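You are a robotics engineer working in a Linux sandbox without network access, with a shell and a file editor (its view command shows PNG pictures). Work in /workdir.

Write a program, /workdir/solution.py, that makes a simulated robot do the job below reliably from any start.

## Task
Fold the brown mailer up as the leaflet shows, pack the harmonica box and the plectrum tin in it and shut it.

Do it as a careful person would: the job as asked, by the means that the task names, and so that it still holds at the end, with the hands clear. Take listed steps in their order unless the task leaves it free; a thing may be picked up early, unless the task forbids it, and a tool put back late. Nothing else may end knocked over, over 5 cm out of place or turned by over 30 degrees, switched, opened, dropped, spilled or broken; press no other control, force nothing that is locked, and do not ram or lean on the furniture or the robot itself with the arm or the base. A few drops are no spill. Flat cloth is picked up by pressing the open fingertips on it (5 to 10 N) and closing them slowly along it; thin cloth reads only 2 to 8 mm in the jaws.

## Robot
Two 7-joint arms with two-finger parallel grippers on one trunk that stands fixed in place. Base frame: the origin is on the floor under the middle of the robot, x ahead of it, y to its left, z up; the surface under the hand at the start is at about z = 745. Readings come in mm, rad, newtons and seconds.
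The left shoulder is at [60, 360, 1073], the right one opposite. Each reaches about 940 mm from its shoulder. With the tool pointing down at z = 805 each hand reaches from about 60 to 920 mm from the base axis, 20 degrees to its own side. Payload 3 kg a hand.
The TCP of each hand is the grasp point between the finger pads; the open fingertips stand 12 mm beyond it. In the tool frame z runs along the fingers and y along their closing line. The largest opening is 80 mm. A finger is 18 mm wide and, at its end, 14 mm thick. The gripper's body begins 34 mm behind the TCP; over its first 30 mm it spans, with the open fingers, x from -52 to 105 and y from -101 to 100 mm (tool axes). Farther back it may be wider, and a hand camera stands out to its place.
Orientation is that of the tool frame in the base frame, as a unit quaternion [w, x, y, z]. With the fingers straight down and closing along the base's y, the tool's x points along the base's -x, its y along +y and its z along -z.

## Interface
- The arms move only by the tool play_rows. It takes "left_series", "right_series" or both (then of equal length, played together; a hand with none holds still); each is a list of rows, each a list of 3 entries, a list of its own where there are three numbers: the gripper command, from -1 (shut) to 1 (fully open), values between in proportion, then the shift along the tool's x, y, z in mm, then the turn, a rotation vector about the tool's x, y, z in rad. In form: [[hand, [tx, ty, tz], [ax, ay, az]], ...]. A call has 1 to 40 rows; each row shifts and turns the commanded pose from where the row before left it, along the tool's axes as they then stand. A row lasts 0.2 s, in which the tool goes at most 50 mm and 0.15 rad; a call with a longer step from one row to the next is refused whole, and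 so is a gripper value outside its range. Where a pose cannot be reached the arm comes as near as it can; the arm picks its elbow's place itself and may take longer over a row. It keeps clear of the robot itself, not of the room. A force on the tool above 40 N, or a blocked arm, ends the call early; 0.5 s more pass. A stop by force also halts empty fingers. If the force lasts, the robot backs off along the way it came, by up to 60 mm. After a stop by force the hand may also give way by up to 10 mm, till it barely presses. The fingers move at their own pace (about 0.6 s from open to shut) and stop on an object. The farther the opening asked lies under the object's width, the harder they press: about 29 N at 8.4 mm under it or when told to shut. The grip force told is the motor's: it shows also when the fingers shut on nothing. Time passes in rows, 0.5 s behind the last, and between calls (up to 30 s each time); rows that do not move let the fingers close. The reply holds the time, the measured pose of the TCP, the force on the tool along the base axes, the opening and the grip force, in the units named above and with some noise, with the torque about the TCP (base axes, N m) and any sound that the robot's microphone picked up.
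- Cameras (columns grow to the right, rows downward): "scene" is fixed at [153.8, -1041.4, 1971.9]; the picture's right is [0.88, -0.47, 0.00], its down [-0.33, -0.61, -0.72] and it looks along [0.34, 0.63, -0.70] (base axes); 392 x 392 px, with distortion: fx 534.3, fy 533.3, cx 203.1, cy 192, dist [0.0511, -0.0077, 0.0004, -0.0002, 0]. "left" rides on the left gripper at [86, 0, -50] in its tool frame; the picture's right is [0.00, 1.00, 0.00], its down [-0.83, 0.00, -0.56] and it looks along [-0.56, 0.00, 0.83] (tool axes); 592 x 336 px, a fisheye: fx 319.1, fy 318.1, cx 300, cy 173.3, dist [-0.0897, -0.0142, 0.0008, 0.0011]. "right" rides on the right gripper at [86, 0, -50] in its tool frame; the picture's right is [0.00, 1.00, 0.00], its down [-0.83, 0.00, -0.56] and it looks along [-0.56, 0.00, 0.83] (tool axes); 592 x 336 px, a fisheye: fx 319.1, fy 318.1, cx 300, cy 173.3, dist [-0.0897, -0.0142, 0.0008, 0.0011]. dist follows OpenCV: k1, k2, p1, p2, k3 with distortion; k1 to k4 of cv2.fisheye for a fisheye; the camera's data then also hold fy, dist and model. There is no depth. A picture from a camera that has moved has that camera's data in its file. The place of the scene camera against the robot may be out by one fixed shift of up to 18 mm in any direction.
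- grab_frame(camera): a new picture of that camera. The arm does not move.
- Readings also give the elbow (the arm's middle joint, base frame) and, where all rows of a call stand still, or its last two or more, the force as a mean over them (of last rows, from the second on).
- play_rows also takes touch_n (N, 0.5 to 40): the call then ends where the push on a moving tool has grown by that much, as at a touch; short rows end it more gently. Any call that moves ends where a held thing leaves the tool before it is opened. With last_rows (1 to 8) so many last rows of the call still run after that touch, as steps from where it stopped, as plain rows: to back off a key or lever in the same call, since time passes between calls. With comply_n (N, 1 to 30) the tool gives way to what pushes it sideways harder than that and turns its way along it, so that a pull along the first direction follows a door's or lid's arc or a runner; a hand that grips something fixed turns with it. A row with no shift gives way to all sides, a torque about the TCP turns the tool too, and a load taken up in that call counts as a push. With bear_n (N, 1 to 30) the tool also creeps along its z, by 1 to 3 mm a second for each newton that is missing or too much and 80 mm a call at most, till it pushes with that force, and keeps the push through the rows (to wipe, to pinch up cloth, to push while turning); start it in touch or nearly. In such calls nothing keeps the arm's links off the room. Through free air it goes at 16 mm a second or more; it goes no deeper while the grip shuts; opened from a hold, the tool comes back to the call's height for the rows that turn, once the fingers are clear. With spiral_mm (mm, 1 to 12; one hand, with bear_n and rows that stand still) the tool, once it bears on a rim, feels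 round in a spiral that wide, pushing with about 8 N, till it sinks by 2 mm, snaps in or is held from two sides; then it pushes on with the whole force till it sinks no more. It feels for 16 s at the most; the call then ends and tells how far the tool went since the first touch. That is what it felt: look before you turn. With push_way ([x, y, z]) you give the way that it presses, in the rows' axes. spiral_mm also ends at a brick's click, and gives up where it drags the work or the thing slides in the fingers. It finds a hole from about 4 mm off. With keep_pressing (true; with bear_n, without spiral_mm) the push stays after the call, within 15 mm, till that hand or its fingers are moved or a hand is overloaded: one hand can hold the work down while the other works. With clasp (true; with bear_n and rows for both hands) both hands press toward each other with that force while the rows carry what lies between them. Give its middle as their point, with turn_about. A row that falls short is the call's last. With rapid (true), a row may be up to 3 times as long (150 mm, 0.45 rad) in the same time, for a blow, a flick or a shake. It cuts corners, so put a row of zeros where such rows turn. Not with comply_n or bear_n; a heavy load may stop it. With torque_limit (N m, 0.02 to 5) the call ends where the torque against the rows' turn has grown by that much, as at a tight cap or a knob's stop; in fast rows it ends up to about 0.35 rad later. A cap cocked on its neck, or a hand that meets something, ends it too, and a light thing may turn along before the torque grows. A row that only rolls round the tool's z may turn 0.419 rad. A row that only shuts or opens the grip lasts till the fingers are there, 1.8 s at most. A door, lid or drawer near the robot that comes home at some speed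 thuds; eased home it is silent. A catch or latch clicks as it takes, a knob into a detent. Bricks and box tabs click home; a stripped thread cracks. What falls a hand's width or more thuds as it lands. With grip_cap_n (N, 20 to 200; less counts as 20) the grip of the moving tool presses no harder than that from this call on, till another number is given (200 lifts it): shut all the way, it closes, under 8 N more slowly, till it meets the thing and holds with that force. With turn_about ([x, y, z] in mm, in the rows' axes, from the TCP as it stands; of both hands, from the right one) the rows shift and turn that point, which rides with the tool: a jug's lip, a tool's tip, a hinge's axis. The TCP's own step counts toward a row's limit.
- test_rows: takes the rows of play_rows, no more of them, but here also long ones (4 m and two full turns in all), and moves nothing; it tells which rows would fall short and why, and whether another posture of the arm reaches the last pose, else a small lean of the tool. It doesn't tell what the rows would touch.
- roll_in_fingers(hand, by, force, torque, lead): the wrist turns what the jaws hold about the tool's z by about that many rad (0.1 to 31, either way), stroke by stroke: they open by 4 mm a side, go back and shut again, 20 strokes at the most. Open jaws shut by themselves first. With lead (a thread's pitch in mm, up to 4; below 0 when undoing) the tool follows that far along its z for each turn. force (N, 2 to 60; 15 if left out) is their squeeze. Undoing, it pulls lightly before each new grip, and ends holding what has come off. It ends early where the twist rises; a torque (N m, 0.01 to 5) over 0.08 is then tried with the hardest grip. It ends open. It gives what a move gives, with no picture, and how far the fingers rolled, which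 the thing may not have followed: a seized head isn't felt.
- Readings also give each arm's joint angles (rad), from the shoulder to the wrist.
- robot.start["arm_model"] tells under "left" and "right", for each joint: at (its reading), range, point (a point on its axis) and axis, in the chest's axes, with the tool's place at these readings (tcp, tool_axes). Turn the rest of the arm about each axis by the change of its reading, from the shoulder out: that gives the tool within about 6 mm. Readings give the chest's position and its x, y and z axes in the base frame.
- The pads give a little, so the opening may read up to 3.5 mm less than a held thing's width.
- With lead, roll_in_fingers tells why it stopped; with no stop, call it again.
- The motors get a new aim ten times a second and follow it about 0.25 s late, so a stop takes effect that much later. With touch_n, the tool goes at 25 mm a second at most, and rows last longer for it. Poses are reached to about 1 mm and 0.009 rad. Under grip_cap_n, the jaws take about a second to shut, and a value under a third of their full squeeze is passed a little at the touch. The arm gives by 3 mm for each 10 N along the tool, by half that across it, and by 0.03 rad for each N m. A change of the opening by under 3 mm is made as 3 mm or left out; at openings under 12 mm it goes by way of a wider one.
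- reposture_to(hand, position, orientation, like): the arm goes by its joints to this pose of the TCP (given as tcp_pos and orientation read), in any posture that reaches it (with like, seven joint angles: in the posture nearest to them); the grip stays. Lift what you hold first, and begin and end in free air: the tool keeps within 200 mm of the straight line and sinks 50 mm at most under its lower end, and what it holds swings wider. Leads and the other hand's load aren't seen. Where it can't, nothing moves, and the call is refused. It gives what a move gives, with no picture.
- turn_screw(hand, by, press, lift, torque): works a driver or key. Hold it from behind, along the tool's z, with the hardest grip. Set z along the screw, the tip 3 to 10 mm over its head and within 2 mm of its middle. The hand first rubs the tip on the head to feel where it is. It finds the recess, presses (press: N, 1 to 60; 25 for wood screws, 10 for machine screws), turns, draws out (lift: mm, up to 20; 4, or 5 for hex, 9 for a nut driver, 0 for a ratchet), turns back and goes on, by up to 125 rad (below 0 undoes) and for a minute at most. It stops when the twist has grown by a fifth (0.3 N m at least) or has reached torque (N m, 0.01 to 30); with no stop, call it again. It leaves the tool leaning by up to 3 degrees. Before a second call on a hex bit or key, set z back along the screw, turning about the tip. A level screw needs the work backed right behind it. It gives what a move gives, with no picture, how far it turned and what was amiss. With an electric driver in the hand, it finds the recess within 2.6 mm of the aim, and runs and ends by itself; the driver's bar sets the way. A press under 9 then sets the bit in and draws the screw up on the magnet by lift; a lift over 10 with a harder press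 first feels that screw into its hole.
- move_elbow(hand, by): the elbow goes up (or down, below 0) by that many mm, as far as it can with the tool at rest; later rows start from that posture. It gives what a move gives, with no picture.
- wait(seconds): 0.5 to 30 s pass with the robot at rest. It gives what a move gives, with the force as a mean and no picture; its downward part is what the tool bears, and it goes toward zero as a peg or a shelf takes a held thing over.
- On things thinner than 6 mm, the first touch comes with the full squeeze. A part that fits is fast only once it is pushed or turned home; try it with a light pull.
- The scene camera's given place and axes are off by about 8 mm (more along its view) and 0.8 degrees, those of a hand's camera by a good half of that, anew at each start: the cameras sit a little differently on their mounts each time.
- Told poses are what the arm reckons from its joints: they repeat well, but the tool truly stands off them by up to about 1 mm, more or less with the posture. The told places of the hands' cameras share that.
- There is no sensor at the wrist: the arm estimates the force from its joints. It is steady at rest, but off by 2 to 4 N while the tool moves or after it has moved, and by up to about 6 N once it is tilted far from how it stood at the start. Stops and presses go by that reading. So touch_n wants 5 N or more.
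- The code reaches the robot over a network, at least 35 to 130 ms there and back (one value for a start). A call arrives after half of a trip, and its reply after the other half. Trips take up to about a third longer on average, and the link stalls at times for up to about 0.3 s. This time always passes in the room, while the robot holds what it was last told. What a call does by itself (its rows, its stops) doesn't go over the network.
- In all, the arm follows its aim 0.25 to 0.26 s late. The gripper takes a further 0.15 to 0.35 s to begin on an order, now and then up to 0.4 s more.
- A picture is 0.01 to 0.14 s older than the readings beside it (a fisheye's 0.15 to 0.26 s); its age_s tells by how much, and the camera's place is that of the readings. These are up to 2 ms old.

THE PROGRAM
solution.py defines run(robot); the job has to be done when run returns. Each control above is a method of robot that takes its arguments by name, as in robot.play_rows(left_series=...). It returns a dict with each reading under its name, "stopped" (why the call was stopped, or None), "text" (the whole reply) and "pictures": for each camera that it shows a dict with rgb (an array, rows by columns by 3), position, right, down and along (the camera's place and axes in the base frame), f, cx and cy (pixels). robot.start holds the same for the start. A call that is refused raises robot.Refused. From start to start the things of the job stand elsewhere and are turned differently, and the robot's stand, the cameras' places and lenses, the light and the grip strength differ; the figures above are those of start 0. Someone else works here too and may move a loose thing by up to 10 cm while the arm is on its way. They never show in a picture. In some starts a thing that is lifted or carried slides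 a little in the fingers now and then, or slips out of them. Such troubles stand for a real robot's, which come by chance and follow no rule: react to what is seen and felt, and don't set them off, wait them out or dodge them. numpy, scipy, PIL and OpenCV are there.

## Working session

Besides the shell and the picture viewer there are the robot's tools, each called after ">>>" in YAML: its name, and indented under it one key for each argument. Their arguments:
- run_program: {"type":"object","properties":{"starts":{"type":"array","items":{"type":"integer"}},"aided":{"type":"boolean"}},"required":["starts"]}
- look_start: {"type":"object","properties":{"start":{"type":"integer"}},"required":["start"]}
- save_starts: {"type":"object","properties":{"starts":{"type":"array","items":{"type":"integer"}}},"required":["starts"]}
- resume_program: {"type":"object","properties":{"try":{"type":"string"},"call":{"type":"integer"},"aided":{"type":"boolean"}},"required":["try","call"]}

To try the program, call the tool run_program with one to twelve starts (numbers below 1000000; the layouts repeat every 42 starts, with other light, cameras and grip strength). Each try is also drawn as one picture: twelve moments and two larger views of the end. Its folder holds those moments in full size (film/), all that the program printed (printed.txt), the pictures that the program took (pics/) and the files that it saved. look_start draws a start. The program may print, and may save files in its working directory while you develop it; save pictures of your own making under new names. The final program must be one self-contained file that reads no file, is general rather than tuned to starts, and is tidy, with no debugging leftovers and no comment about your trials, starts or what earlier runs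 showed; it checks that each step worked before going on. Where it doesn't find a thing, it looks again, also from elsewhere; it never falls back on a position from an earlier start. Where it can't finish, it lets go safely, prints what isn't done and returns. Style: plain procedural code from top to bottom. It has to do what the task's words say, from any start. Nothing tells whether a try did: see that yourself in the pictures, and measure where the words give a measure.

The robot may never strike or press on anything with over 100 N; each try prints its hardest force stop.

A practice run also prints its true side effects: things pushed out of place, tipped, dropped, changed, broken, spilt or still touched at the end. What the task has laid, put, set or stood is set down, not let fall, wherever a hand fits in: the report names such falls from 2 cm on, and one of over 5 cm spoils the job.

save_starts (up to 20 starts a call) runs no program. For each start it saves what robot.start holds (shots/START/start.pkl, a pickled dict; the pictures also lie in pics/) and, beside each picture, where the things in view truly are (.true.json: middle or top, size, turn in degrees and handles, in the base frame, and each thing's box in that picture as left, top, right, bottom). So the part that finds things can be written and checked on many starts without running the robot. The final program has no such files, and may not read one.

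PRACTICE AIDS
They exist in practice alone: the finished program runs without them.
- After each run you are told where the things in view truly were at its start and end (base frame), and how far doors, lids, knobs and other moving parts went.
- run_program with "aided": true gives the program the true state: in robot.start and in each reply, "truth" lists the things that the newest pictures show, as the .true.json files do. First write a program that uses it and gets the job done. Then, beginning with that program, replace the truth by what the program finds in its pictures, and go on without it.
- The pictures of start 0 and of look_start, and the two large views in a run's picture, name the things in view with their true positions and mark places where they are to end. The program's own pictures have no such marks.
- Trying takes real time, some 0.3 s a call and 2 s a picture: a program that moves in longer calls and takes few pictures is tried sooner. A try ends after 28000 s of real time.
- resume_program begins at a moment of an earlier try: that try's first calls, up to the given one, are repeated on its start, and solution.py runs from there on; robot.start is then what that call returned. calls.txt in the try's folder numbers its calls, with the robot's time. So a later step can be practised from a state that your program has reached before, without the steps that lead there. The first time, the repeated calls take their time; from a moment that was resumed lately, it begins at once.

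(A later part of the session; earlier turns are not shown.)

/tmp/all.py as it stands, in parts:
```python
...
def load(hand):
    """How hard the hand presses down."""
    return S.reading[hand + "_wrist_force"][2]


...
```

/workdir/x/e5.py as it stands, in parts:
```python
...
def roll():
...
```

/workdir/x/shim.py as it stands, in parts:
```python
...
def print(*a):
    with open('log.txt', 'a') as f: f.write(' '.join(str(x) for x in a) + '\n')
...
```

View /workdir/runs/062_start444/film.png

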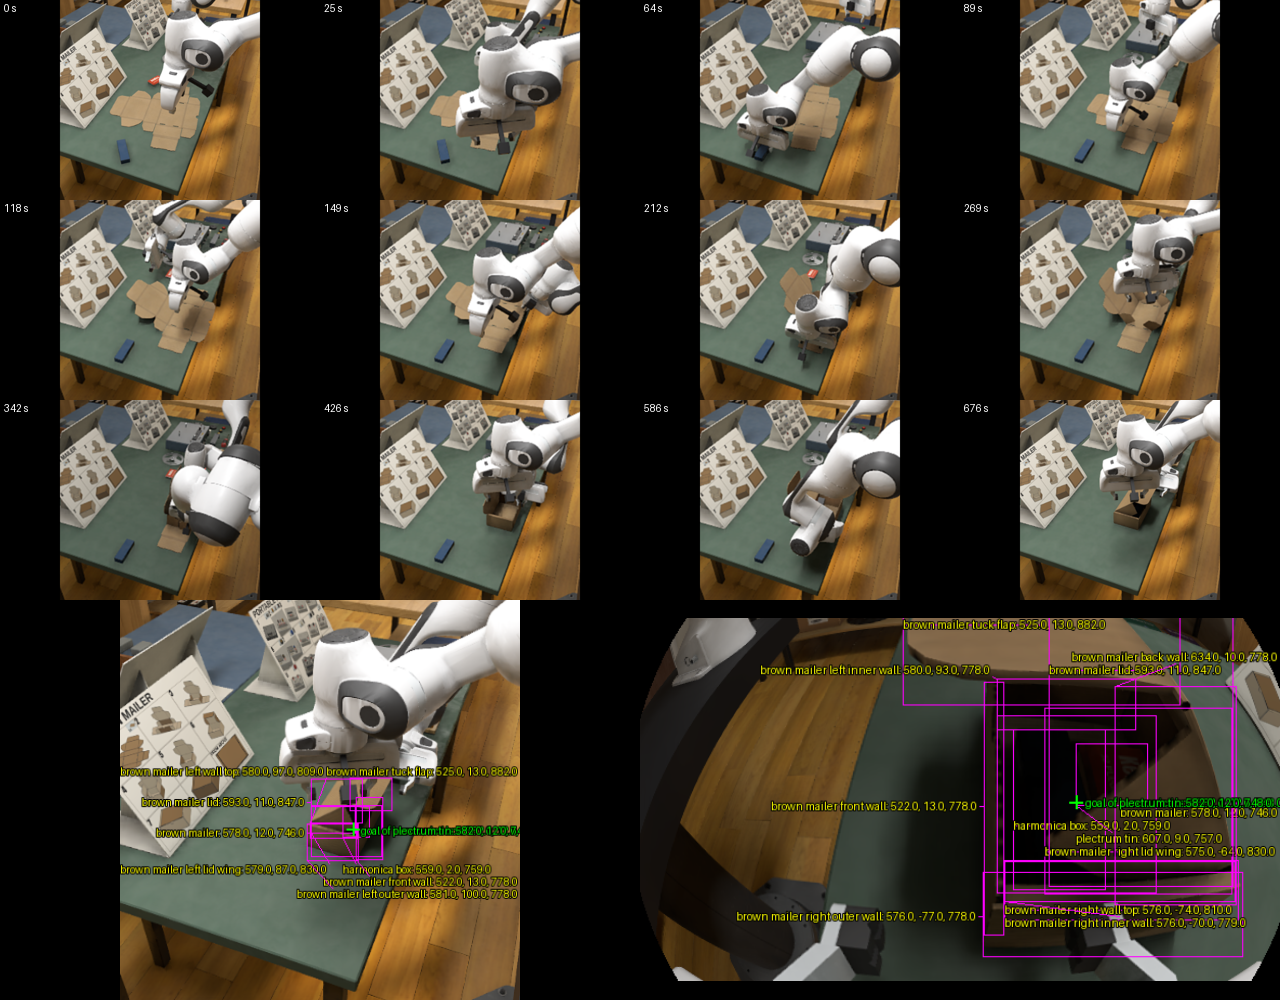

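```bash
cd /workdir && cat rc; for s in 423 445; do echo == $s; sed -n '/step 3/,$p' runs/062_start$s/log.txt | cut -c1-170; done
```

```text
#!/usr/bin/env python3
"""rc RUN_startS from to [ref call]: per-move record in the mailer frame of the reference call"""
import sys,pickle,glob,numpy as np
from scipy.spatial.transform import Rotation as Rot
np.set_printoptions(suppress=True,precision=1,linewidth=220)
d=glob.glob('/workdir/runs/*%s'%sys.argv[1])[-1]; rec=pickle.load(open(d+'/rec.pkl','rb')); a,b=map(int,sys.argv[2:4]); J='j' in sys.argv
SH={'front wall':'F','back wall':'B','lid':'L','tuck flap':'T'}
for s in ('left','right'):
    for n,c in (('front ear','fe'),('back ear','be'),('lid wing','w'),('outer wall','o'),('wall top','t'),('inner wall','i')): SH[s+' '+n]=s[0]+c
m=[e for e in rec if e['call']<=a][-1]['T']['brown mailer']; Q=Rot.from_euler('z',m['yaw'],degrees=True).as_matrix(); O=np.array([*m['centre'][:2],745]); old={}
print('frame',O,m['yaw'])
for e in rec:
    ang={SH[k]:v['now'] for k,v in e['T'].items() if k in SH}
    if a<=e['call']<=b:
        r=e['r']; s='%d %.0fs'%(e['call'],r['time_s'])
        for h in ('left','right'):
            R=Rot.from_quat(np.roll(r[h+'_orientation'],-1)).as_matrix(); tip=Q.T@(np.array(r[h+'_tcp_pos'])+12*R[:,2]-O); F=Q.T@r[h+'_wrist_force']
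            s+=' %s(%d,%d,%d)w%.0f'%(h[0],*np.round(tip),r[h+'_grip_width'])+(' F%d,%d,%d'%tuple(np.round(F)) if np.linalg.norm(F)>6 else '')
            if J: s+=str(np.array(r[h+'_joint angles']))
        m=e['T']['brown mailer']; c=Q.T@(np.array(m['centre'])-O)
        s+=' M%d,%d,%d y%d t%d '%(*np.round(c),m['yaw'],m['tilt'])+' '.join('%s=%.0f'%(k,v) for k,v in ang.items() if abs(v-old.get(k,0))>2)
        print(s)
    if e['call']>=a: old.update({k:v for k,v in ang.items() if abs(v-old.get(k,0))>2})
== 423
#### step 3 fold_side_walls from call 121
125 293s hold_leaning_front |l w3.1 |r F2,-1,14 e-1,2,6 > F=81
130 310s straighten_walls |l w3.1 > F=92 B=91
      seen ok 0.05 -0.3,-0.4,-0.1 B 91/91; lfe 85/78
137 325s raise_side_wall |l F0,-3,7 w3.1 > rfe=89 ro=86 rt=8 ri=6
142 334s roll_inner_wall |l F-1,-1,8 w3.1 > ro=89 rt=74 ri=94
   144 flat         z 25.3 Fz -2 w 33.7 gf 1 o 88 t 80 i 72 tab 52.0,10.5 B 91
   !! call 145 ['right hand : row 3 (row 3:  meet the other arm; short by 1.0 mm and 0.052 rad)']
   !! call 146 ['right hand : row 1 (row 1:  meet the other arm; short by 1.0 mm and 0.07 rad)']
   149 (17, 7, 0)   z 24.9 Fz 18 w 10.5 gf 16 o 90 t 68 i 112 tab 82.0,3.2 B 91
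   !! call 150 ['heard: click, click']
   150 (12.5, 7, 9) z 21.1 Fz 20 w 9.5 gf 13 o 90 t 82 i 98 tab 82.0,1.7 B 91
   151 (12.5, 7, 0) z 20.7 Fz 18 w 10.9 gf 17 o 90 t 82 i 98 tab 81.9,1.7 B 91
   154 flat         z 27.6 Fz -2 w 21.8 gf 0 o 90 t 82 i 98 tab 80.8,1.8 B 91
156 366s latch_inner_wall |l F-3,-4,6 e-1,0,3 w3.1 |r e14,0,-16 > lbe=91 rt=82 ri=98
      seen ok 0.12 -1.0,-0.6,-0.5 ri 90/98
   !! call 160 ['right hand : row 11 (row 11:  meet the other arm; short by 6.0 mm and 0.052 rad)']
   !! call 161 ['right hand : row 1 (row 1:  meet the other arm; short by 17.0 mm and 0.14 rad)']
   !! call 163 ['stopped in row 7 (right hand): the force on the tool passed its limit at 51 N ']
   !! call 164 ['stopped in row 7 (right hand): the force on the tool passed its limit at 45 N ']
164 382s FAILED a move was cut short: stopped in row 7 (right hand): the force on the tool passed its limit at 51 N (the readings are from after the stop); the commanded 
move:211 < move:1613 < hold_upright_front:1145 < fold_side_walls:1451 < run:1626
== 445
#### step 3 fold_side_walls from call 90
94 239s hold_leaning_front |l w2.9 |r F0,-1,16 e0,2,5 > F=82 lfe=78
99 257s straighten_walls |l F-2,-2,8 w2.9 > F=92 B=91
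      seen ok 0.02 1.6,-1.1,-0.2 B 93/91; lfe 86/78
106 272s raise_side_wall |l F-3,-1,6 w2.9 > rfe=89 ro=83 rt=10 ri=6 M-3,2,1 y1 t1
111 282s roll_inner_wall |l F-1,0,7 e1,1,3 w2.9 > ro=89 rt=82 ri=86
   113 flat         z 26.1 Fz -1 w 34.6 gf 0 o 88 t 86 i 66 tab 51.8,9.7 B 91
   117 (17, 7, 0)   z 23.1 Fz 15 w 9.5 gf 15 o 90 t 79 i 101 tab 81.9,2.0 B 91
   !! call 118 ['heard: click, click']
   118 (12.5, 7, 9) z 21.5 Fz 25 w 11.0 gf 23 o 90 t 81 i 100 tab 81.9,1.8 B 91
   119 (12.5, 7, 0) z 21.3 Fz 23 w 9.5 gf 15 o 90 t 81 i 100 tab 82.0,1.9 B 91
   122 flat         z 25.4 Fz -2 w 22.6 gf 0 o 90 t 89 i 91 tab 80.8,1.0 B 91
124 313s latch_inner_wall |l F-5,-1,6 w2.9 > rt=89 ri=91
      seen ok 0.04 -1.1,0.4,-1.2 
129 326s hold_upright_front- |l F-3,-4,7 w3.0 |r w2.9
132 334s   leave_card- |r w2.9 > lbe=85
133 337s let_go_of_front- |r w2.9
138 346s raise_side_wall- |r w2.9 > F=89 lfe=89 lbe=89 lo=84 lt=6 li=6
143 356s roll_inner_wall- |l F5,-1,2 w20.9 |r w2.9 > lo=89 lt=93 li=70
   145 flat         z 26.0 Fz 0 w 33.8 gf 1 o 89 t 94 i 57 tab 51.4,8.6 B 90
   !! call 149 ['heard: click, click']
   149 (17, 7, 0)   z 23.2 Fz 17 w 9.5 gf 13 o 90 t 82 i 99 tab 81.9,1.8 B 90
   150 (12.5, 7, 9) z 20.7 Fz 23 w 11.2 gf 20 o 90 t 85 i 96 tab 82.0,1.3 B 90
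   151 (12.5, 7, 0) z 20.2 Fz 22 w 9.5 gf 14 o 90 t 85 i 95 tab 82.0,1.4 B 90
   154 flat         z 26.5 Fz -1 w 21.6 gf 0 o 90 t 89 i 91 tab 80.7,1.0 B 90
156 387s latch_inner_wall- |r w2.9 > lt=89 li=91
      seen ok 0.06 2.3,-2.5,-0.3 
#### step 4 fold_lid_flaps from call 158
165 410s fold_wing- |r w2.9 > lw=94 M-3,2,1 y0 t0
      seen ok 0.03 2.4,-1.8,-0.4 
170 420s   leave_card M-2,3,0 y0 t0
171 424s let_go_of_front M-2,3,0 y0 t0
174 436s hold_upright_front |l w2.9
181 457s fold_wing |l w2.9 > rw=126
      seen ok 0.03 -0.6,-2.7,-0.4 
187 472s hold_top- |l w2.9 |r F2,1,18 e-2,2,6 > rw=95 M1,3,1 y0 t0
190 478s   leave_card- |r F2,1,17 e-2,2,6 M1,3,0 y0 t0
191 482s let_go_of_front- |r F2,1,18 e-2,2,6 M1,3,0 y0 t0
      seen ok 0.07 1.9,-1.4,-0.6 
200 505s   leave_card- |r F2,0,17 e-2,2,6 > L=-54 T=54
201 507s fold_tuck- |r F2,1,18 e-2,2,6
      seen ok 0.05 2.2,-1.3,0.2 L -51/-54
#### step 5 pack_tin from call 203
207 522s hold_top |l F-4,0,22 e1,1,6 |r F0,1,16 e-2,2,6
      item plec -1.0,1.6,0.2 true [738.0, -251.0, 754.0] 0
214 538s pick plec |l F-2,0,20 e2,1,6 |r w50.3 > lt=95 li=86
215 544s carry |l F-2,0,17 e1,1,5 |r w50.3 M-2,1,5 y0 t3
216 546s carry |l F1,1,16 e3,1,5 |r w50.3
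      item plec 0.1,2.4,0.1 true [479.0, 50.0, 760.0] 2
      item plec -2.3,2.5,0.2 true [508.0, 51.0, 759.0] 1
#### step 6 pack_harmonica from call 225
231 574s FAILED the holding hand does not bear on the mailer |l F0,-1,17 e2,1,5 |r F7,1,2 M-5,1,1 y0 t0
bear_down:271 < hold_top:1291 < change_sides:1303 < put_in:1343 < pack_harmonica:1381 < run:1626
```

```bash
cd /workdir && cat > /tmp/h.py <<'EOF'
import sys,pickle,glob,numpy as np
from scipy.spatial.transform import Rotation as Rot
for d in sorted(sum([glob.glob('/workdir/runs/%s*'%a) for a in sys.argv[1:]],[])):
    try: rec=pickle.load(open(d+'/rec.pkl','rb'))
    except: continue
    for h,sg in (('left',-1),('right',1)):
        seg=[]; out=[]
        for e in rec:
            r=e['r']; R=Rot.from_quat(np.roll(r[h+'_orientation'],-1)).as_matrix(); m=e['T']['brown mailer']
            Q=Rot.from_euler('z',m['yaw'],degrees=True).as_matrix(); O=np.array([*m['centre'][:2],745])
            p=Q.T@(np.array(r[h+'_tcp_pos'])+R@[-8.8,0,12]-O); z=Q.T@R[:,2]
            if abs(z[2]+0.34)<0.08 and sg*z[0]<-0.8 and p[2]<72 and abs(p[1])<40:
                seg.append((r['time_s'],sg*p[0],p[2],r[h+'_wrist_force'][2],e['T'][h+' wall top']['now'],m['tilt']))
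            elif seg: out.append(seg); seg=[]
        if seg: out.append(seg)
        for seg in out:
            s=np.array(seg); k=min(2,len(s)-1)
            print(d[-12:],h[0],'%3.0fs'%(s[-1,0]-s[0,0]),'X %.1f %.1f>%.1f z %.1f>%.1f F %.0f>%.0f t %.0f>%.0f tiltmax %.0f'%(s[0,1],s[k,1],s[-1,1],s[k,2],s[-1,2],s[k,3],s[-1,3],s[0,4],s[-1,4],s[:,5].max()))
EOF
python3 /tmp/h.py 059 062; ./rc 062_start461 255 283
```

```text
059_start421 l  80s X 87.8 87.9>89.8 z 65.7>64.2 F 16>13 t 88>88 tiltmax 2
059_start421 r  56s X 85.0 85.0>87.1 z 65.8>65.1 F 24>22 t 88>88 tiltmax 0
059_start430 l  82s X 82.8 82.0>81.8 z 65.2>65.1 F 18>17 t 89>95 tiltmax 0
059_start430 r  51s X 86.3 85.5>86.3 z 65.9>65.9 F 20>23 t 88>88 tiltmax 0
059_start434 l  83s X 81.8 80.8>80.8 z 65.3>65.1 F 18>17 t 88>95 tiltmax 0
059_start434 r  53s X 87.1 86.9>86.9 z 65.5>65.7 F 21>21 t 82>82 tiltmax 0
059_start435 l  82s X 83.6 83.3>82.3 z 65.3>65.0 F 23>22 t 88>95 tiltmax 0
059_start435 r  55s X 85.4 85.2>85.2 z 66.1>66.1 F 21>20 t 87>87 tiltmax 0
059_start436 l  81s X 82.0 82.0>81.5 z 65.3>64.6 F 18>17 t 89>95 tiltmax 0
059_start436 r  50s X 84.6 84.3>84.3 z 65.6>65.6 F 18>20 t 87>87 tiltmax 0
059_start437 l  84s X 83.1 83.0>81.6 z 65.0>64.9 F 20>16 t 89>95 tiltmax 0
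059_start437 r  71s X 85.2 85.3>85.1 z 65.8>65.8 F 22>22 t 88>88 tiltmax 0
059_start438 l  83s X 81.9 81.2>81.1 z 64.8>64.7 F 22>21 t 88>95 tiltmax 0
059_start438 r  51s X 86.9 86.6>88.4 z 65.8>64.2 F 20>14 t 88>88 tiltmax 0
059_start459 l  81s X 80.9 80.5>79.5 z 65.4>64.9 F 18>15 t 88>95 tiltmax 0
059_start459 r  73s X 84.8 84.4>87.5 z 66.4>64.6 F 23>23 t 87>87 tiltmax 0
062_start432 l  48s X 85.8 85.0>85.4 z 65.6>65.3 F 22>19 t 90>90 tiltmax 0
062_start432 r  52s X 84.4 84.1>84.7 z 65.8>65.8 F 21>19 t 89>90 tiltmax 0
062_start432 r  56s X 86.5 86.7>86.3 z 65.7>65.7 F 19>20 t 90>90 tiltmax 0
062_start433 l  47s X 84.6 84.3>84.4 z 65.6>65.7 F 23>23 t 88>89 tiltmax 0
062_start433 r  47s X 85.5 85.0>86.1 z 65.9>66.0 F 20>19 t 88>88 tiltmax 0
062_start433 r  50s X 87.7 88.8>88.5 z 64.2>64.2 F 16>14 t 88>88 tiltmax 0
062_start439 l  49s X 85.4 85.1>85.2 z 66.1>66.1 F 20>19 t 89>89 tiltmax 0
062_start439 r  49s X 85.3 84.9>84.8 z 65.8>65.8 F 16>17 t 88>88 tiltmax 0
062_start439 r  54s X 87.0 86.1>88.3 z 65.7>64.1 F 22>17 t 88>88 tiltmax 0
062_start440 l  50s X 84.8 84.7>85.8 z 65.7>65.7 F 18>18 t 89>89 tiltmax 0
062_start440 r  48s X 85.3 85.8>88.9 z 66.1>64.5 F 18>13 t 88>88 tiltmax 0
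062_start440 r  53s X 88.3 87.7>88.4 z 64.1>64.4 F 21>20 t 88>88 tiltmax 0
062_start441 l  50s X 84.4 83.8>80.0 z 65.8>64.8 F 24>20 t 89>95 tiltmax 2
062_start441 r  53s X 86.6 86.8>88.7 z 65.7>64.3 F 16>9 t 88>88 tiltmax 0
062_start441 r  54s X 89.9 89.7>90.2 z 64.2>63.5 F 17>16 t 88>88 tiltmax 0
062_start443 l  52s X 85.2 84.2>80.7 z 65.3>64.4 F 20>18 t 89>95 tiltmax 2
062_start443 r  52s X 84.5 84.8>80.4 z 65.8>64.1 F 18>14 t 88>95 tiltmax 2
062_start443 r  76s X 89.0 89.0>89.7 z 63.9>63.9 F 19>20 t 94>94 tiltmax 0
062_start444 l  48s X 84.5 84.1>80.5 z 66.0>64.5 F 22>17 t 89>95 tiltmax 3
062_start444 r  48s X 87.1 88.7>89.2 z 64.6>64.6 F 14>14 t 88>88 tiltmax 0
062_start444 r  59s X 89.7 89.8>97.2 z 64.4>57.7 F 20>-1 t 88>88 tiltmax 1
062_start445 l  54s X 83.8 83.0>79.9 z 65.3>64.1 F 21>17 t 89>95 tiltmax 3
062_start445 r  52s X 85.1 84.3>84.4 z 65.7>65.7 F 18>16 t 88>90 tiltmax 0
062_start445 r   4s X 91.0 93.1>93.8 z 56.2>53.4 F -0>2 t 88>88 tiltmax 0
062_start446 l  50s X 86.0 85.7>85.7 z 65.5>65.5 F 18>16 t 88>89 tiltmax 0
062_start446 r  50s X 84.6 83.9>83.9 z 65.8>65.8 F 18>18 t 88>89 tiltmax 0
062_start446 r  54s X 86.5 88.3>88.8 z 64.0>63.9 F 19>20 t 88>88 tiltmax 0
062_start461 l  48s X 87.7 87.7>87.2 z 65.1>65.1 F 22>22 t 89>89 tiltmax 0
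062_start461 r  51s X 85.2 84.8>84.9 z 65.9>65.9 F 18>20 t 88>88 tiltmax 0
062_start461 r  80s X 84.9 84.8>94.2 z 65.8>64.9 F 20>-1 t 88>88 tiltmax 0
frame [457. -28. 745.] -90.0
256 599s l(-191,-30,250)w80 r(81,-10,74)w60 F0,-2,20 M0,0,1 y-90 t0 li=91 lt=89 lo=90 ri=92 lbe=90 lfe=90 rt=88 ro=90 rbe=90 rfe=90 lw=94 F=90 B=89 rw=94 L=-56 T=53
259 605s l(1,190,161)w32 r(82,-10,74)w60 F-1,-1,21 M0,0,1 y-90 t0 
260 611s l(1,-21,85)w63 F-4,-4,17 r(82,-10,74)w60 F-1,0,20 M0,0,1 y-90 t0 L=62 T=104
264 618s l(0,-34,84)w64 r(82,-11,74)w60 M-4,-5,1 y-86 t0 T=94
265 620s l(-16,-34,125)w63 r(83,-11,73)w60 M-7,5,1 y-89 t0 L=48 T=72
266 622s l(-60,-33,194)w63 r(83,-11,73)w60 M-8,5,1 y-90 t0 L=20 T=57
267 624s l(-189,-32,250)w80 r(83,-11,73)w60 M-8,5,1 y-90 t0 
270 630s l(-7,42,208)w80 r(83,-11,73)w60 M-8,5,1 y-90 t0 
271 634s l(-7,-14,78)w65 r(83,-11,73)w60 M-8,26,1 y-89 t0 L=72 T=70
272 638s l(-7,-34,61)w66 F-3,-2,12 r(83,-11,73)w60 M-9,17,1 y-89 t0 L=86 T=44
273 641s l(-208,-10,200)w65 r(83,-11,73)w60 M-9,17,1 y-89 t0 L=41 T=51
274 642s l(-197,-29,250)w80 r(83,-11,73)w60 M-9,17,1 y-89 t0 
277 649s l(-8,1,191)w26 r(83,-11,73)w60 M-9,17,1 y-89 t0 
278 652s l(-8,-3,78)w64 r(83,-11,73)w60 M-9,35,1 y-90 t0 L=78 T=59
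279 655s l(-8,-23,61)w64 F-3,-2,13 r(83,-11,73)w60 M-9,31,1 y-89 t0 L=86 T=44
280 658s l(-209,5,200)w64 r(83,-11,73)w60 M-9,31,1 y-89 t0 L=44 T=50
281 660s l(-198,-15,251)w80 r(83,-11,73)w60 M-9,31,1 y-89 t0 
```

```bash
cd /workdir && cat > /tmp/s.py <<'EOF'
import sys,pickle,glob,numpy as np
from scipy.spatial.transform import Rotation as Rot
for d in sorted(sum([glob.glob('/workdir/runs/%s*'%a) for a in sys.argv[1:]],[])):
    try: rec=pickle.load(open(d+'/rec.pkl','rb')); st=pickle.load(open(d+'/states.pkl','rb'))[7]
    except: continue
    h='right' if st['side']>0 else 'left'; s=d[-12:]+' '+h[0]
    for e in [e for e in rec if e['call']>st['calls']][1:5]:
        r=e['r']; R=Rot.from_quat(np.roll(r[h+'_orientation'],-1)).as_matrix(); m=e['T']['brown mailer']
        Q=Rot.from_euler('z',m['yaw'],degrees=True).as_matrix(); O=np.array([*m['centre'][:2],745])
        p=Q.T@(np.array(r[h+'_tcp_pos'])+R@[0,0,12]-O); F=Q.T@r[h+'_wrist_force']
        if p[2]<120: s+=' | %d y%.1f z%.1f w%.0f F%d,%d L%.0f T%.0f B%.0f F%.0f m%.0f,%.0f'%(e['call'],p[1],p[2],r[h+'_grip_width'],F[1],F[2],*[e['T'][k]['now'] for k in ('lid','tuck flap','back wall','front wall')],m['centre'][0],m['yaw'])
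    print(s)
EOF
python3 /tmp/s.py 056 057 059 062; grep -A1 "step 7" runs/059*/log.txt runs/062*/log.txt | grep seen | cut -c1-90; cat geo.py | head -70
```

```text
056_start195 l
057_start424 l | 294 y-19.2 z78.4 w65 F-2,0 L66 T106 B90 F90 m481,-90 | 295 y-38.4 z56.2 w64 F0,1 L90 T90 B90 F89 m481,-90
057_start448 l | 299 y-17.3 z78.8 w65 F-3,4 L65 T110 B90 F90 m488,-91 | 300 y-35.8 z56.8 w64 F0,3 L90 T90 B90 F89 m487,-90
059_start421 l | 240 y-17.9 z79.8 w64 F-4,3 L65 T107 B90 F90 m483,-91 | 241 y-36.1 z57.7 w64 F0,0 L90 T90 B90 F89 m481,-90
059_start430 l | 256 y-18.3 z78.1 w63 F-5,0 L67 T109 B90 F90 m492,-92 | 257 y-36.2 z56.3 w65 F0,1 L91 T89 B90 F89 m491,-91
059_start434 l | 275 y-18.2 z78.6 w64 F-3,2 L64 T109 B91 F90 m485,-92 | 276 y-38.2 z57.1 w64 F0,2 L90 T89 B91 F89 m485,-92
059_start435 l | 239 y-19.9 z78.4 w64 F-2,3 L67 T105 B90 F90 m484,-93 | 240 y-38.7 z56.6 w64 F0,2 L90 T90 B90 F89 m484,-93
059_start436 l | 238 y-19.2 z77.9 w64 F-2,0 L66 T107 B90 F90 m482,-95 | 239 y-37.7 z57.0 w64 F0,1 L89 T90 B90 F89 m482,-95
059_start437 l | 254 y-19.4 z78.5 w64 F-2,3 L67 T105 B89 F90 m525,-91 | 255 y-37.8 z57.1 w64 F0,2 L90 T90 B89 F89 m524,-90
059_start438 l | 263 y-19.2 z79.4 w64 F-3,1 L65 T107 B90 F90 m478,-92 | 264 y-37.5 z56.5 w64 F0,2 L90 T89 B90 F89 m476,-91
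059_start459 l | 278 y-18.4 z78.8 w65 F-2,1 L66 T106 B90 F90 m463,-96 | 279 y-37.7 z57.0 w64 F1,2 L90 T90 B90 F89 m463,-95
062_start432 l | 264 y-19.3 z78.8 w62 F-3,1 L66 T108 B90 F90 m478,-89 | 265 y-37.5 z57.0 w65 F1,3 L89 T90 B90 F89 m477,-89
062_start433 l | 286 y-18.9 z77.9 w64 F-2,2 L67 T107 B90 F90 m484,-93 | 287 y-37.6 z56.8 w64 F1,2 L90 T90 B90 F89 m484,-93
062_start439 l | 341 y-16.7 z78.4 w64 F-3,1 L65 T109 B90 F90 m526,-92 | 342 y-35.5 z57.1 w64 F1,3 L90 T89 B90 F89 m526,-92
062_start440 l | 250 y-16.3 z78.4 w65 F-2,0 L65 T110 B90 F90 m490,-91 | 251 y-35.5 z57.0 w65 F0,1 L90 T90 B90 F89 m490,-91
062_start441 l | 273 y-17.7 z78.6 w64 F-4,1 L64 T110 B90 F90 m468,-86 | 274 y-35.6 z57.3 w64 F-2,0 L90 T90 B90 F89 m466,-85
062_start443 l | 241 y-16.3 z78.6 w64 F0,1 L-69 T64 B90 F90 m484,-89 | 242 y-37.0 z56.6 w64 F0,1 L-69 T64 B90 F90 m484,-89
062_start444 l | 280 y-42.7 z78.5 w64 F0,2 L73 T65 B89 F89 m550,-92 | 281 y-54.1 z60.8 w64 F-4,11 L86 T41 B89 F90 m542,-92
062_start446 l | 272 y-18.1 z78.4 w64 F-5,1 L64 T109 B90 F90 m468,-89 | 273 y-36.9 z57.1 w64 F-2,3 L90 T90 B90 F89 m467,-89
062_start461 l | 260 y-20.9 z85.1 w63 F-4,17 L62 T104 B89 F91 m457,-90 | 264 y-29.3 z84.0 w64 F-1,3 L63 T94 B91 F89 m452,-86
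runs/059_start421/log.txt-      seen ok 0.09 0.4,-0.8,-0.2 L -54/-57
runs/059_start430/log.txt-      seen ok 0.09 1.2,-0.5,0.2 L -52/-56
runs/059_start434/log.txt-      seen ok 0.01 2.3,-1.1,-0.3 L -54/-56; rt 90/82; ri 90/97
runs/059_start435/log.txt-      seen ok 0.06 -0.3,-1.7,-0.2 L -52/-57
runs/059_start436/log.txt-      seen ok 0.10 0.5,-0.4,0.5 L -54/-57
runs/059_start437/log.txt-      seen ok 0.14 0.7,-1.3,0.5 L -55/-57
runs/059_start438/log.txt-      seen ok 0.10 1.0,-1.8,0.8 L -55/-58
runs/059_start459/log.txt-      seen ok 0.04 1.5,-0.6,0.2 L -54/-57
runs/062_start432/log.txt-      seen ok 0.05 0.8,-1.4,-0.2 L -55/-57
runs/062_start433/log.txt-      seen ok 0.10 0.6,-0.5,0.1 L -55/-56
runs/062_start439/log.txt-      seen ok 0.03 1.7,1.0,0.1 L -55/-56
runs/062_start440/log.txt-      seen ok 0.06 0.6,1.9,-0.3 L -54/-56
runs/062_start441/log.txt-      seen ok 0.06 0.8,-0.8,0.2 L -54/-56
runs/062_start443/log.txt-      seen ok 0.11 -0.6,0.1,0.6 L -54/-56
runs/062_start444/log.txt-      seen ok 0.03 0.8,0.4,0.3 L -56/-57
runs/062_start446/log.txt-      seen ok 0.03 0.4,-0.6,-0.6 L -54/-56
runs/062_start461/log.txt-      seen ok 0.05 0.5,-3.3,-0.2 L -52/-56
"""offline geometry: blank model, hand model, clearances, drawing"""
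import numpy as np, cv2
from scipy.spatial.transform import Rotation as Rot
A=lambda x: np.array(x,float)
def rx(a): return Rot.from_euler('x',a,degrees=True).as_matrix()
def ry(a): return Rot.from_euler('y',a,degrees=True).as_matrix()
def rz(a): return Rot.from_euler('z',a,degrees=True).as_matrix()
def cs(a): return np.cos(np.radians(a)),np.sin(np.radians(a))
def ori(az,pitch=0,roll=0): return rz(az)@np.diag([1.,-1,-1])@ry(-pitch)@rx(roll)
def rect(x0,x1,y0,y1): return [(x0,y0),(x1,y0),(x1,y1),(x0,y1)]
ear=[(85,59.5),(133,59.5),(136,62.5),(136,101),(112,116),(85,116)]
wing=[(77+d,122+46*(d/53)**2) for d in np.linspace(0,53,7)]+[(130,203),(77,222)]
tuck=[(-72,229.5),(72,229.5)]+[(52+20*cs(a)[0],266+20*cs(a)[1]) for a in (0,30,60,90)]+[(-52+20*cs(a)[0],266+20*cs(a)[1]) for a in (90,120,150,180)]
# name: parent, hinge point, axis, outline
PAN={'floor':(None,None,None,rect(-88,88,-56.5,56.5)),
 'F':('floor',(0,-56.5),(-1,0),rect(-85,85,-119,-56.5)),'B':('floor',(0,56.5),(1,0),rect(-85,85,56.5,120)),
 'L':('B',(0,120),(1,0),rect(-77,77,120,229.5)),'T':('L',(0,229.5),(1,0),tuck)}
for n,s in (('r',1),('l',-1)):
    m=lambda P,t=1:[(s*x,t*y) for x,y in P]
    PAN[n+'fe']=('F',(85*s,0),(0,-s),m(ear,-1)); PAN[n+'be']=('B',(85*s,0),(0,-s),m(ear)); PAN[n+'w']=('L',(77*s,0),(0,-s),m(wing))
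    PAN[n+'o']=('floor',(88*s,0),(0,-s),m(rect(88,151.5,-58,58))); PAN[n+'t']=(n+'o',(151.5*s,0),(0,-s),m(rect(151.5,158,-53,53)))
    PAN[n+'i']=(n+'t',(158*s,0),(0,-s),m([(158,-53),(218.3,-50),(218.3,50),(158,53)]))
def poses(ang):
    T={}
    for n,(par,h,ax,_) in PAN.items():
        if par is None: T[n]=(np.eye(3),A([0,0,1.5])); continue
        Q=Rot.from_rotvec(A([*ax,0])*np.radians(ang.get(n,0))).as_matrix(); h=A([*h,0]); R,t=T[par]
        T[n]=(R@Q,t+R@(h-Q@h))
    return T
def pt(ang,n,x,y,z=0): R,t=poses(ang)[n]; return R@A([x,y,z])+t
def hexa(x,y0,y1,z,x2=None,y02=None,y12=None):
    a=[(x[0],y0,z[0]),(x[1],y0,z[0]),(x[1],y1,z[0]),(x[0],y1,z[0])]
    x2=x2 or x; y02=y0 if y02 is None else y02; y12=y1 if y12 is None else y12
    return A(a+[(x2[0],y02,z[1]),(x2[1],y02,z[1]),(x2[1],y12,z[1]),(x2[0],y12,z[1])])
FACES=[(0,1,2,3),(4,5,6,7),(0,1,5,4),(1,2,6,5),(2,3,7,6),(3,0,4,7)]
def parts(g):
    h=g/2; P={}
    for n,s in (('+',1),('-',-1)):
        P['tip'+n]=hexa((-8.8,8.8),s*h,s*(h+13.2),(12,-6))
        P['fl'+n]=hexa((-8.8,8.8),s*h,s*(h+14),(-6,-20),(-10.5,10.5),s*h,s*(h+26))
        P['ba'+n]=hexa((-10.5,10.5),s*h,s*(h+26),(-20,-34))
    P['body']=hexa((-22,22),-100,100,(-34,-48),(-29,29)); P['body2']=hexa((-29,29),-101,101,(-48,-100)); P['box']=hexa((-52,-28),-17,17,(-40,-85))
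    P['cam']=hexa((75,105),-22,22,(-40,-75)); P['brk']=hexa((28,85),-15,15,(-60,-100))
    P['wr']=hexa((-40,40),-40,40,(-100,-150)); P['wr2']=hexa((-48,48),-48,48,(-150,-260))
    return P
_c={}
def cloud(g):
    g=round(g,1)
    if g not in _c:
        out={}
        for n,V in parts(g).items():
            pts=[]; st=2 if n[:2] in('ti','fl','ba') else 4
            for f in FACES:
                a,b,c,d=V[list(f)]; u=np.linspace(0,1,int(np.linalg.norm(b-a)/st)+2)[:,None,None]; v=np.linspace(0,1,int(np.linalg.norm(d-a)/st)+2)[None,:,None]
                pts.append(((a*(1-u)+b*u)*(1-v)+(d*(1-u)+c*u)*v).reshape(-1,3))
            out[n]=np.vstack(pts)
        _c[g]=out
    return _c[g]
def H(p,R,tip=(0,0,12),g=80): return (A(p)-R@A(tip),R,g)
def polyd(P,poly):
    poly=A(poly); a=poly; b=np.roll(poly,-1,0); e=b-a; d=P[:,None]-a
    t=np.clip((d*e).sum(-1)/(e*e).sum(-1),0,1); dist=np.linalg.norm(d-t[...,None]*e,axis=-1).min(1)
    cr=e[:,0]*d[...,1]-e[:,1]*d[...,0]
    return np.where((cr>=0).all(1)|(cr<=0).all(1),0,dist)
def clear(hand,ang,lim=8,other=None):
    p,R,g=hand; T=poses(ang); out={}
    for n,C in cloud(g).items():
        C=C@R.T+p
        if C[:,2].min()<lim: out[n,'table']=C[:,2].min()
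        for k,(Q,t) in T.items():
```

```bash
cd /workdir && for d in runs/057_* runs/058_* runs/059_* runs/062_*; do echo $(basename $d) $(grep -h "edge.*place" $d/log.txt | cut -c1-40) meet=$(grep -c "meet the other" $d/log.txt) short=$(grep -c "short by" $d/log.txt) stops=$(grep -c "passed its limit" $d/log.txt); done; ./rc 062_start423 154 164 j; sed -n '1,/step 2/p' runs/062_start423/log.txt | cut -c1-150
```

```text
057_start420 edge 429 place [519, 0, -90] 0.5,- meet=0 short=0 stops=1
057_start421 edge 329 place [479, 0, -90] 0.5,- meet=0 short=0 stops=0
057_start424 edge 379 place [479, 0, -90] 0.4,- meet=0 short=0 stops=0
057_start425 edge 332 place [482, 50, -90] -1.0 meet=0 short=0 stops=1
057_start426 edge 380 place [480, 0, -90] 0.3,0 meet=0 short=0 stops=1
057_start428 edge 378 place [478, 0, -90] -0.5, meet=0 short=0 stops=1
057_start431 edge 328 place [478, 50, -90] 1.8, meet=0 short=0 stops=0
057_start448 edge 381 place [481, 0, -90] 0.7,0 meet=0 short=0 stops=0
057_start459 edge 280 place [460, -70, -90] -0. meet=0 short=0 stops=0
057_start461 edge 275 place [460, -30, -90] -0. meet=0 short=0 stops=0
058_start420 edge 428 place [518, 0, -90] 0.4,- meet=0 short=0 stops=0
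058_start421 edge 330 place [480, 0, -90] 0.4,- meet=0 short=0 stops=0
058_start422 edge 428 place [518, 0, -90] 0.7,- meet=0 short=0 stops=0
058_start423 edge 281 place [460, 100, -90] -0. meet=0 short=0 stops=1
058_start425 edge 331 place [481, 50, -90] -1.1 meet=0 short=0 stops=1
058_start426 edge 380 place [480, 0, -90] 0.4,0 meet=0 short=0 stops=0
058_start427 edge 380 place [480, 50, -90] -0.7 meet=0 short=0 stops=0
058_start428 edge 378 place [478, 0, -90] -0.6, meet=0 short=0 stops=2
058_start429 edge 379 place [479, 50, -90] -0.7 meet=0 short=0 stops=0
058_start431 edge 328 place [478, 50, -90] 1.5, meet=0 short=0 stops=0
058_start459 edge 280 place [460, -70, -90] -0. meet=0 short=0 stops=0
058_start461 edge 276 place [460, -30, -90] -0. meet=0 short=0 stops=0
059_start421 edge 329 place [479, 0, -90] 0.5,- meet=0 short=0 stops=0
059_start423 edge 280 place [460, 100, -90] -0. meet=0 short=0 stops=0
059_start430 edge 381 place [481, 0, -90] -0.4, meet=0 short=0 stops=0
059_start432 edge 377 place [477, 50, -90] -1.4 meet=0 short=0 stops=0
059_start433 edge 329 place [479, 0, -90] -0.0, meet=0 short=0 stops=0
059_start434 edge 329 place [479, 0, -90] -0.9, meet=0 short=0 stops=1
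059_start435 edge 329 place [479, 0, -90] -1.2, meet=0 short=0 stops=0
059_start436 edge 378 place [478, 50, -90] -0.2 meet=0 short=0 stops=1
059_start437 edge 430 place [520, 0, -90] -1.0, meet=0 short=0 stops=2
059_start438 edge 378 place [478, 0, -90] 0.0,- meet=0 short=0 stops=0
059_start459 edge 280 place [460, -70, -90] -0. meet=0 short=0 stops=1
059_start461 edge 276 place [460, -30, -90] -0. meet=0 short=0 stops=0
062_start423 edge 280 place [460, 100, -90] -0. meet=4 short=4 stops=3
062_start432 edge 377 place [477, 50, -90] -1.5 meet=0 short=0 stops=0
062_start433 edge 329 place [479, 0, -90] -0.0, meet=0 short=0 stops=2
062_start439 edge 430 place [519, 0, -90] -0.4, meet=0 short=0 stops=19
062_start440 edge 380 place [480, 50, -90] 0.5, meet=0 short=0 stops=3
062_start441 edge 282 place [460, -110, -90] -0 meet=0 short=0 stops=0
062_start442 edge 480 place [570, -30, -90] 0.5 meet=0 short=23 stops=1
062_start443 edge 379 place [479, 0, -90] -0.8, meet=0 short=0 stops=0
062_start444 edge 430 place [520, 0, -90] 0.7,- meet=0 short=0 stops=0
062_start445 edge 377 place [477, 50, -90] 1.7, meet=0 short=0 stops=0
062_start446 edge 280 place [460, 40, -90] -0.5 meet=0 short=0 stops=0
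062_start461 edge 276 place [460, -30, -90] -0. meet=0 short=0 stops=5
frame [465. 118. 745.] -89.0
154 362s l(-65,-56,23)w3 F-3,-4,6[ 0.7  0.3 -0.1  2.6  1.   0.3 -2. ] r(83,1,28)w22[-0.1  0.8  0.8  2.1 -0.9  0.5  1.4] M0,0,2 y-89 t1 lbe=90 ri=98 B=91 rt=82 ro=90 lfe=78 rfe=90 F=91 rbe=90
155 363s l(-65,-56,23)w3 F-3,-5,6[ 0.7  0.3 -0.1  2.6  1.   0.3 -2. ] r(84,1,25)w30[-0.1  0.8  0.8  2.1 -0.9  0.5  1.4] M0,-1,2 y-89 t1 
156 366s l(-65,-56,23)w3 F-3,-3,6[ 0.7  0.3 -0.1  2.6  1.   0.3 -2. ] r(234,-6,134)w30[-0.9  0.5  1.3  2.5 -0.6  0.6  1. ] M1,-1,2 y-89 t1 
157 368s l(-64,-56,23)w3 F-3,-2,6[ 0.7  0.3 -0.1  2.6  1.   0.3 -2. ] r(215,-35,236)w80[-1.2  0.7  1.8  2.5 -0.8  1.   0.1] M1,-1,2 y-89 t1 
#### step 0 survey from call 0
      blank [450.  71. -65.] 1.6,0.2,0.5
      edge 280 place [460, 100, -90] -0.7,0.3,0.1
6 6s survey M-72,-51,0 y25 t0
#### step 1 fold_end_walls from call 6
      item plec -2.1,1.2,-0.8 true [693.0, -99.0, 754.0] 0
12 22s   pick plec |r w50.7 M-72,-51,0 y25 t0
13 26s   carry |r w50.7 M-72,-51,0 y25 t0
   !! call 14 ['stopped in row 4 (right hand): the force on the tool changed by as much as was asked; the commanded pose now l']
16 31s park plec M-72,-51,0 y25 t0
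      blank [449.  73. -65.] -0.9,0.1,0.1
      item harm -0.6,0.5,0.2 true [575.0, 368.0, 756.0] 0
28 52s   pick- harm |l w33.3 M1,0,0 y25 t0
29 54s   carry- |l w33.3 M1,0,0 y25 t0
   !! call 30 ['stopped in row 4 (left hand): the force on the tool changed by as much as was asked; the commanded pose now li']
32 59s park- harm M1,0,0 y25 t0
      blank [449.  73. -65.] -1.0,-0.1,0.1
      push to [445.  60. -90.] (1, -1)
      blank [444.  62. -90.] -0.6,-0.8,-0.1
      push to [358. 100. -90.] (1, 1)
      blank [358. 101. -90.] -0.9,-0.3,-0.2
65 128s start_back_wall > B=22 M-14,0,1 y0 t0
      seen ok 0.03 -0.8,-0.3,-0.1 tip -1/0
81 166s   hold_flap |l F2,-6,16 e1,1,6 |r w3.1 > F=64 M0,-1,3 y0 t0
84 172s   leave_card |l F2,-6,16 e1,1,6
85 174s fold_front_wall |l F2,-5,15 e1,1,6
      seen ok 0.02 0.9,-1.5,-0.0 F 62/62; tip -1/0
91 191s fold_back_wall |l F1,-6,15 e1,1,6 > B=64
      seen ok 0.03 0.2,-1.3,-0.0 B 63/64
#### step 2 fold_ears from call 93
```

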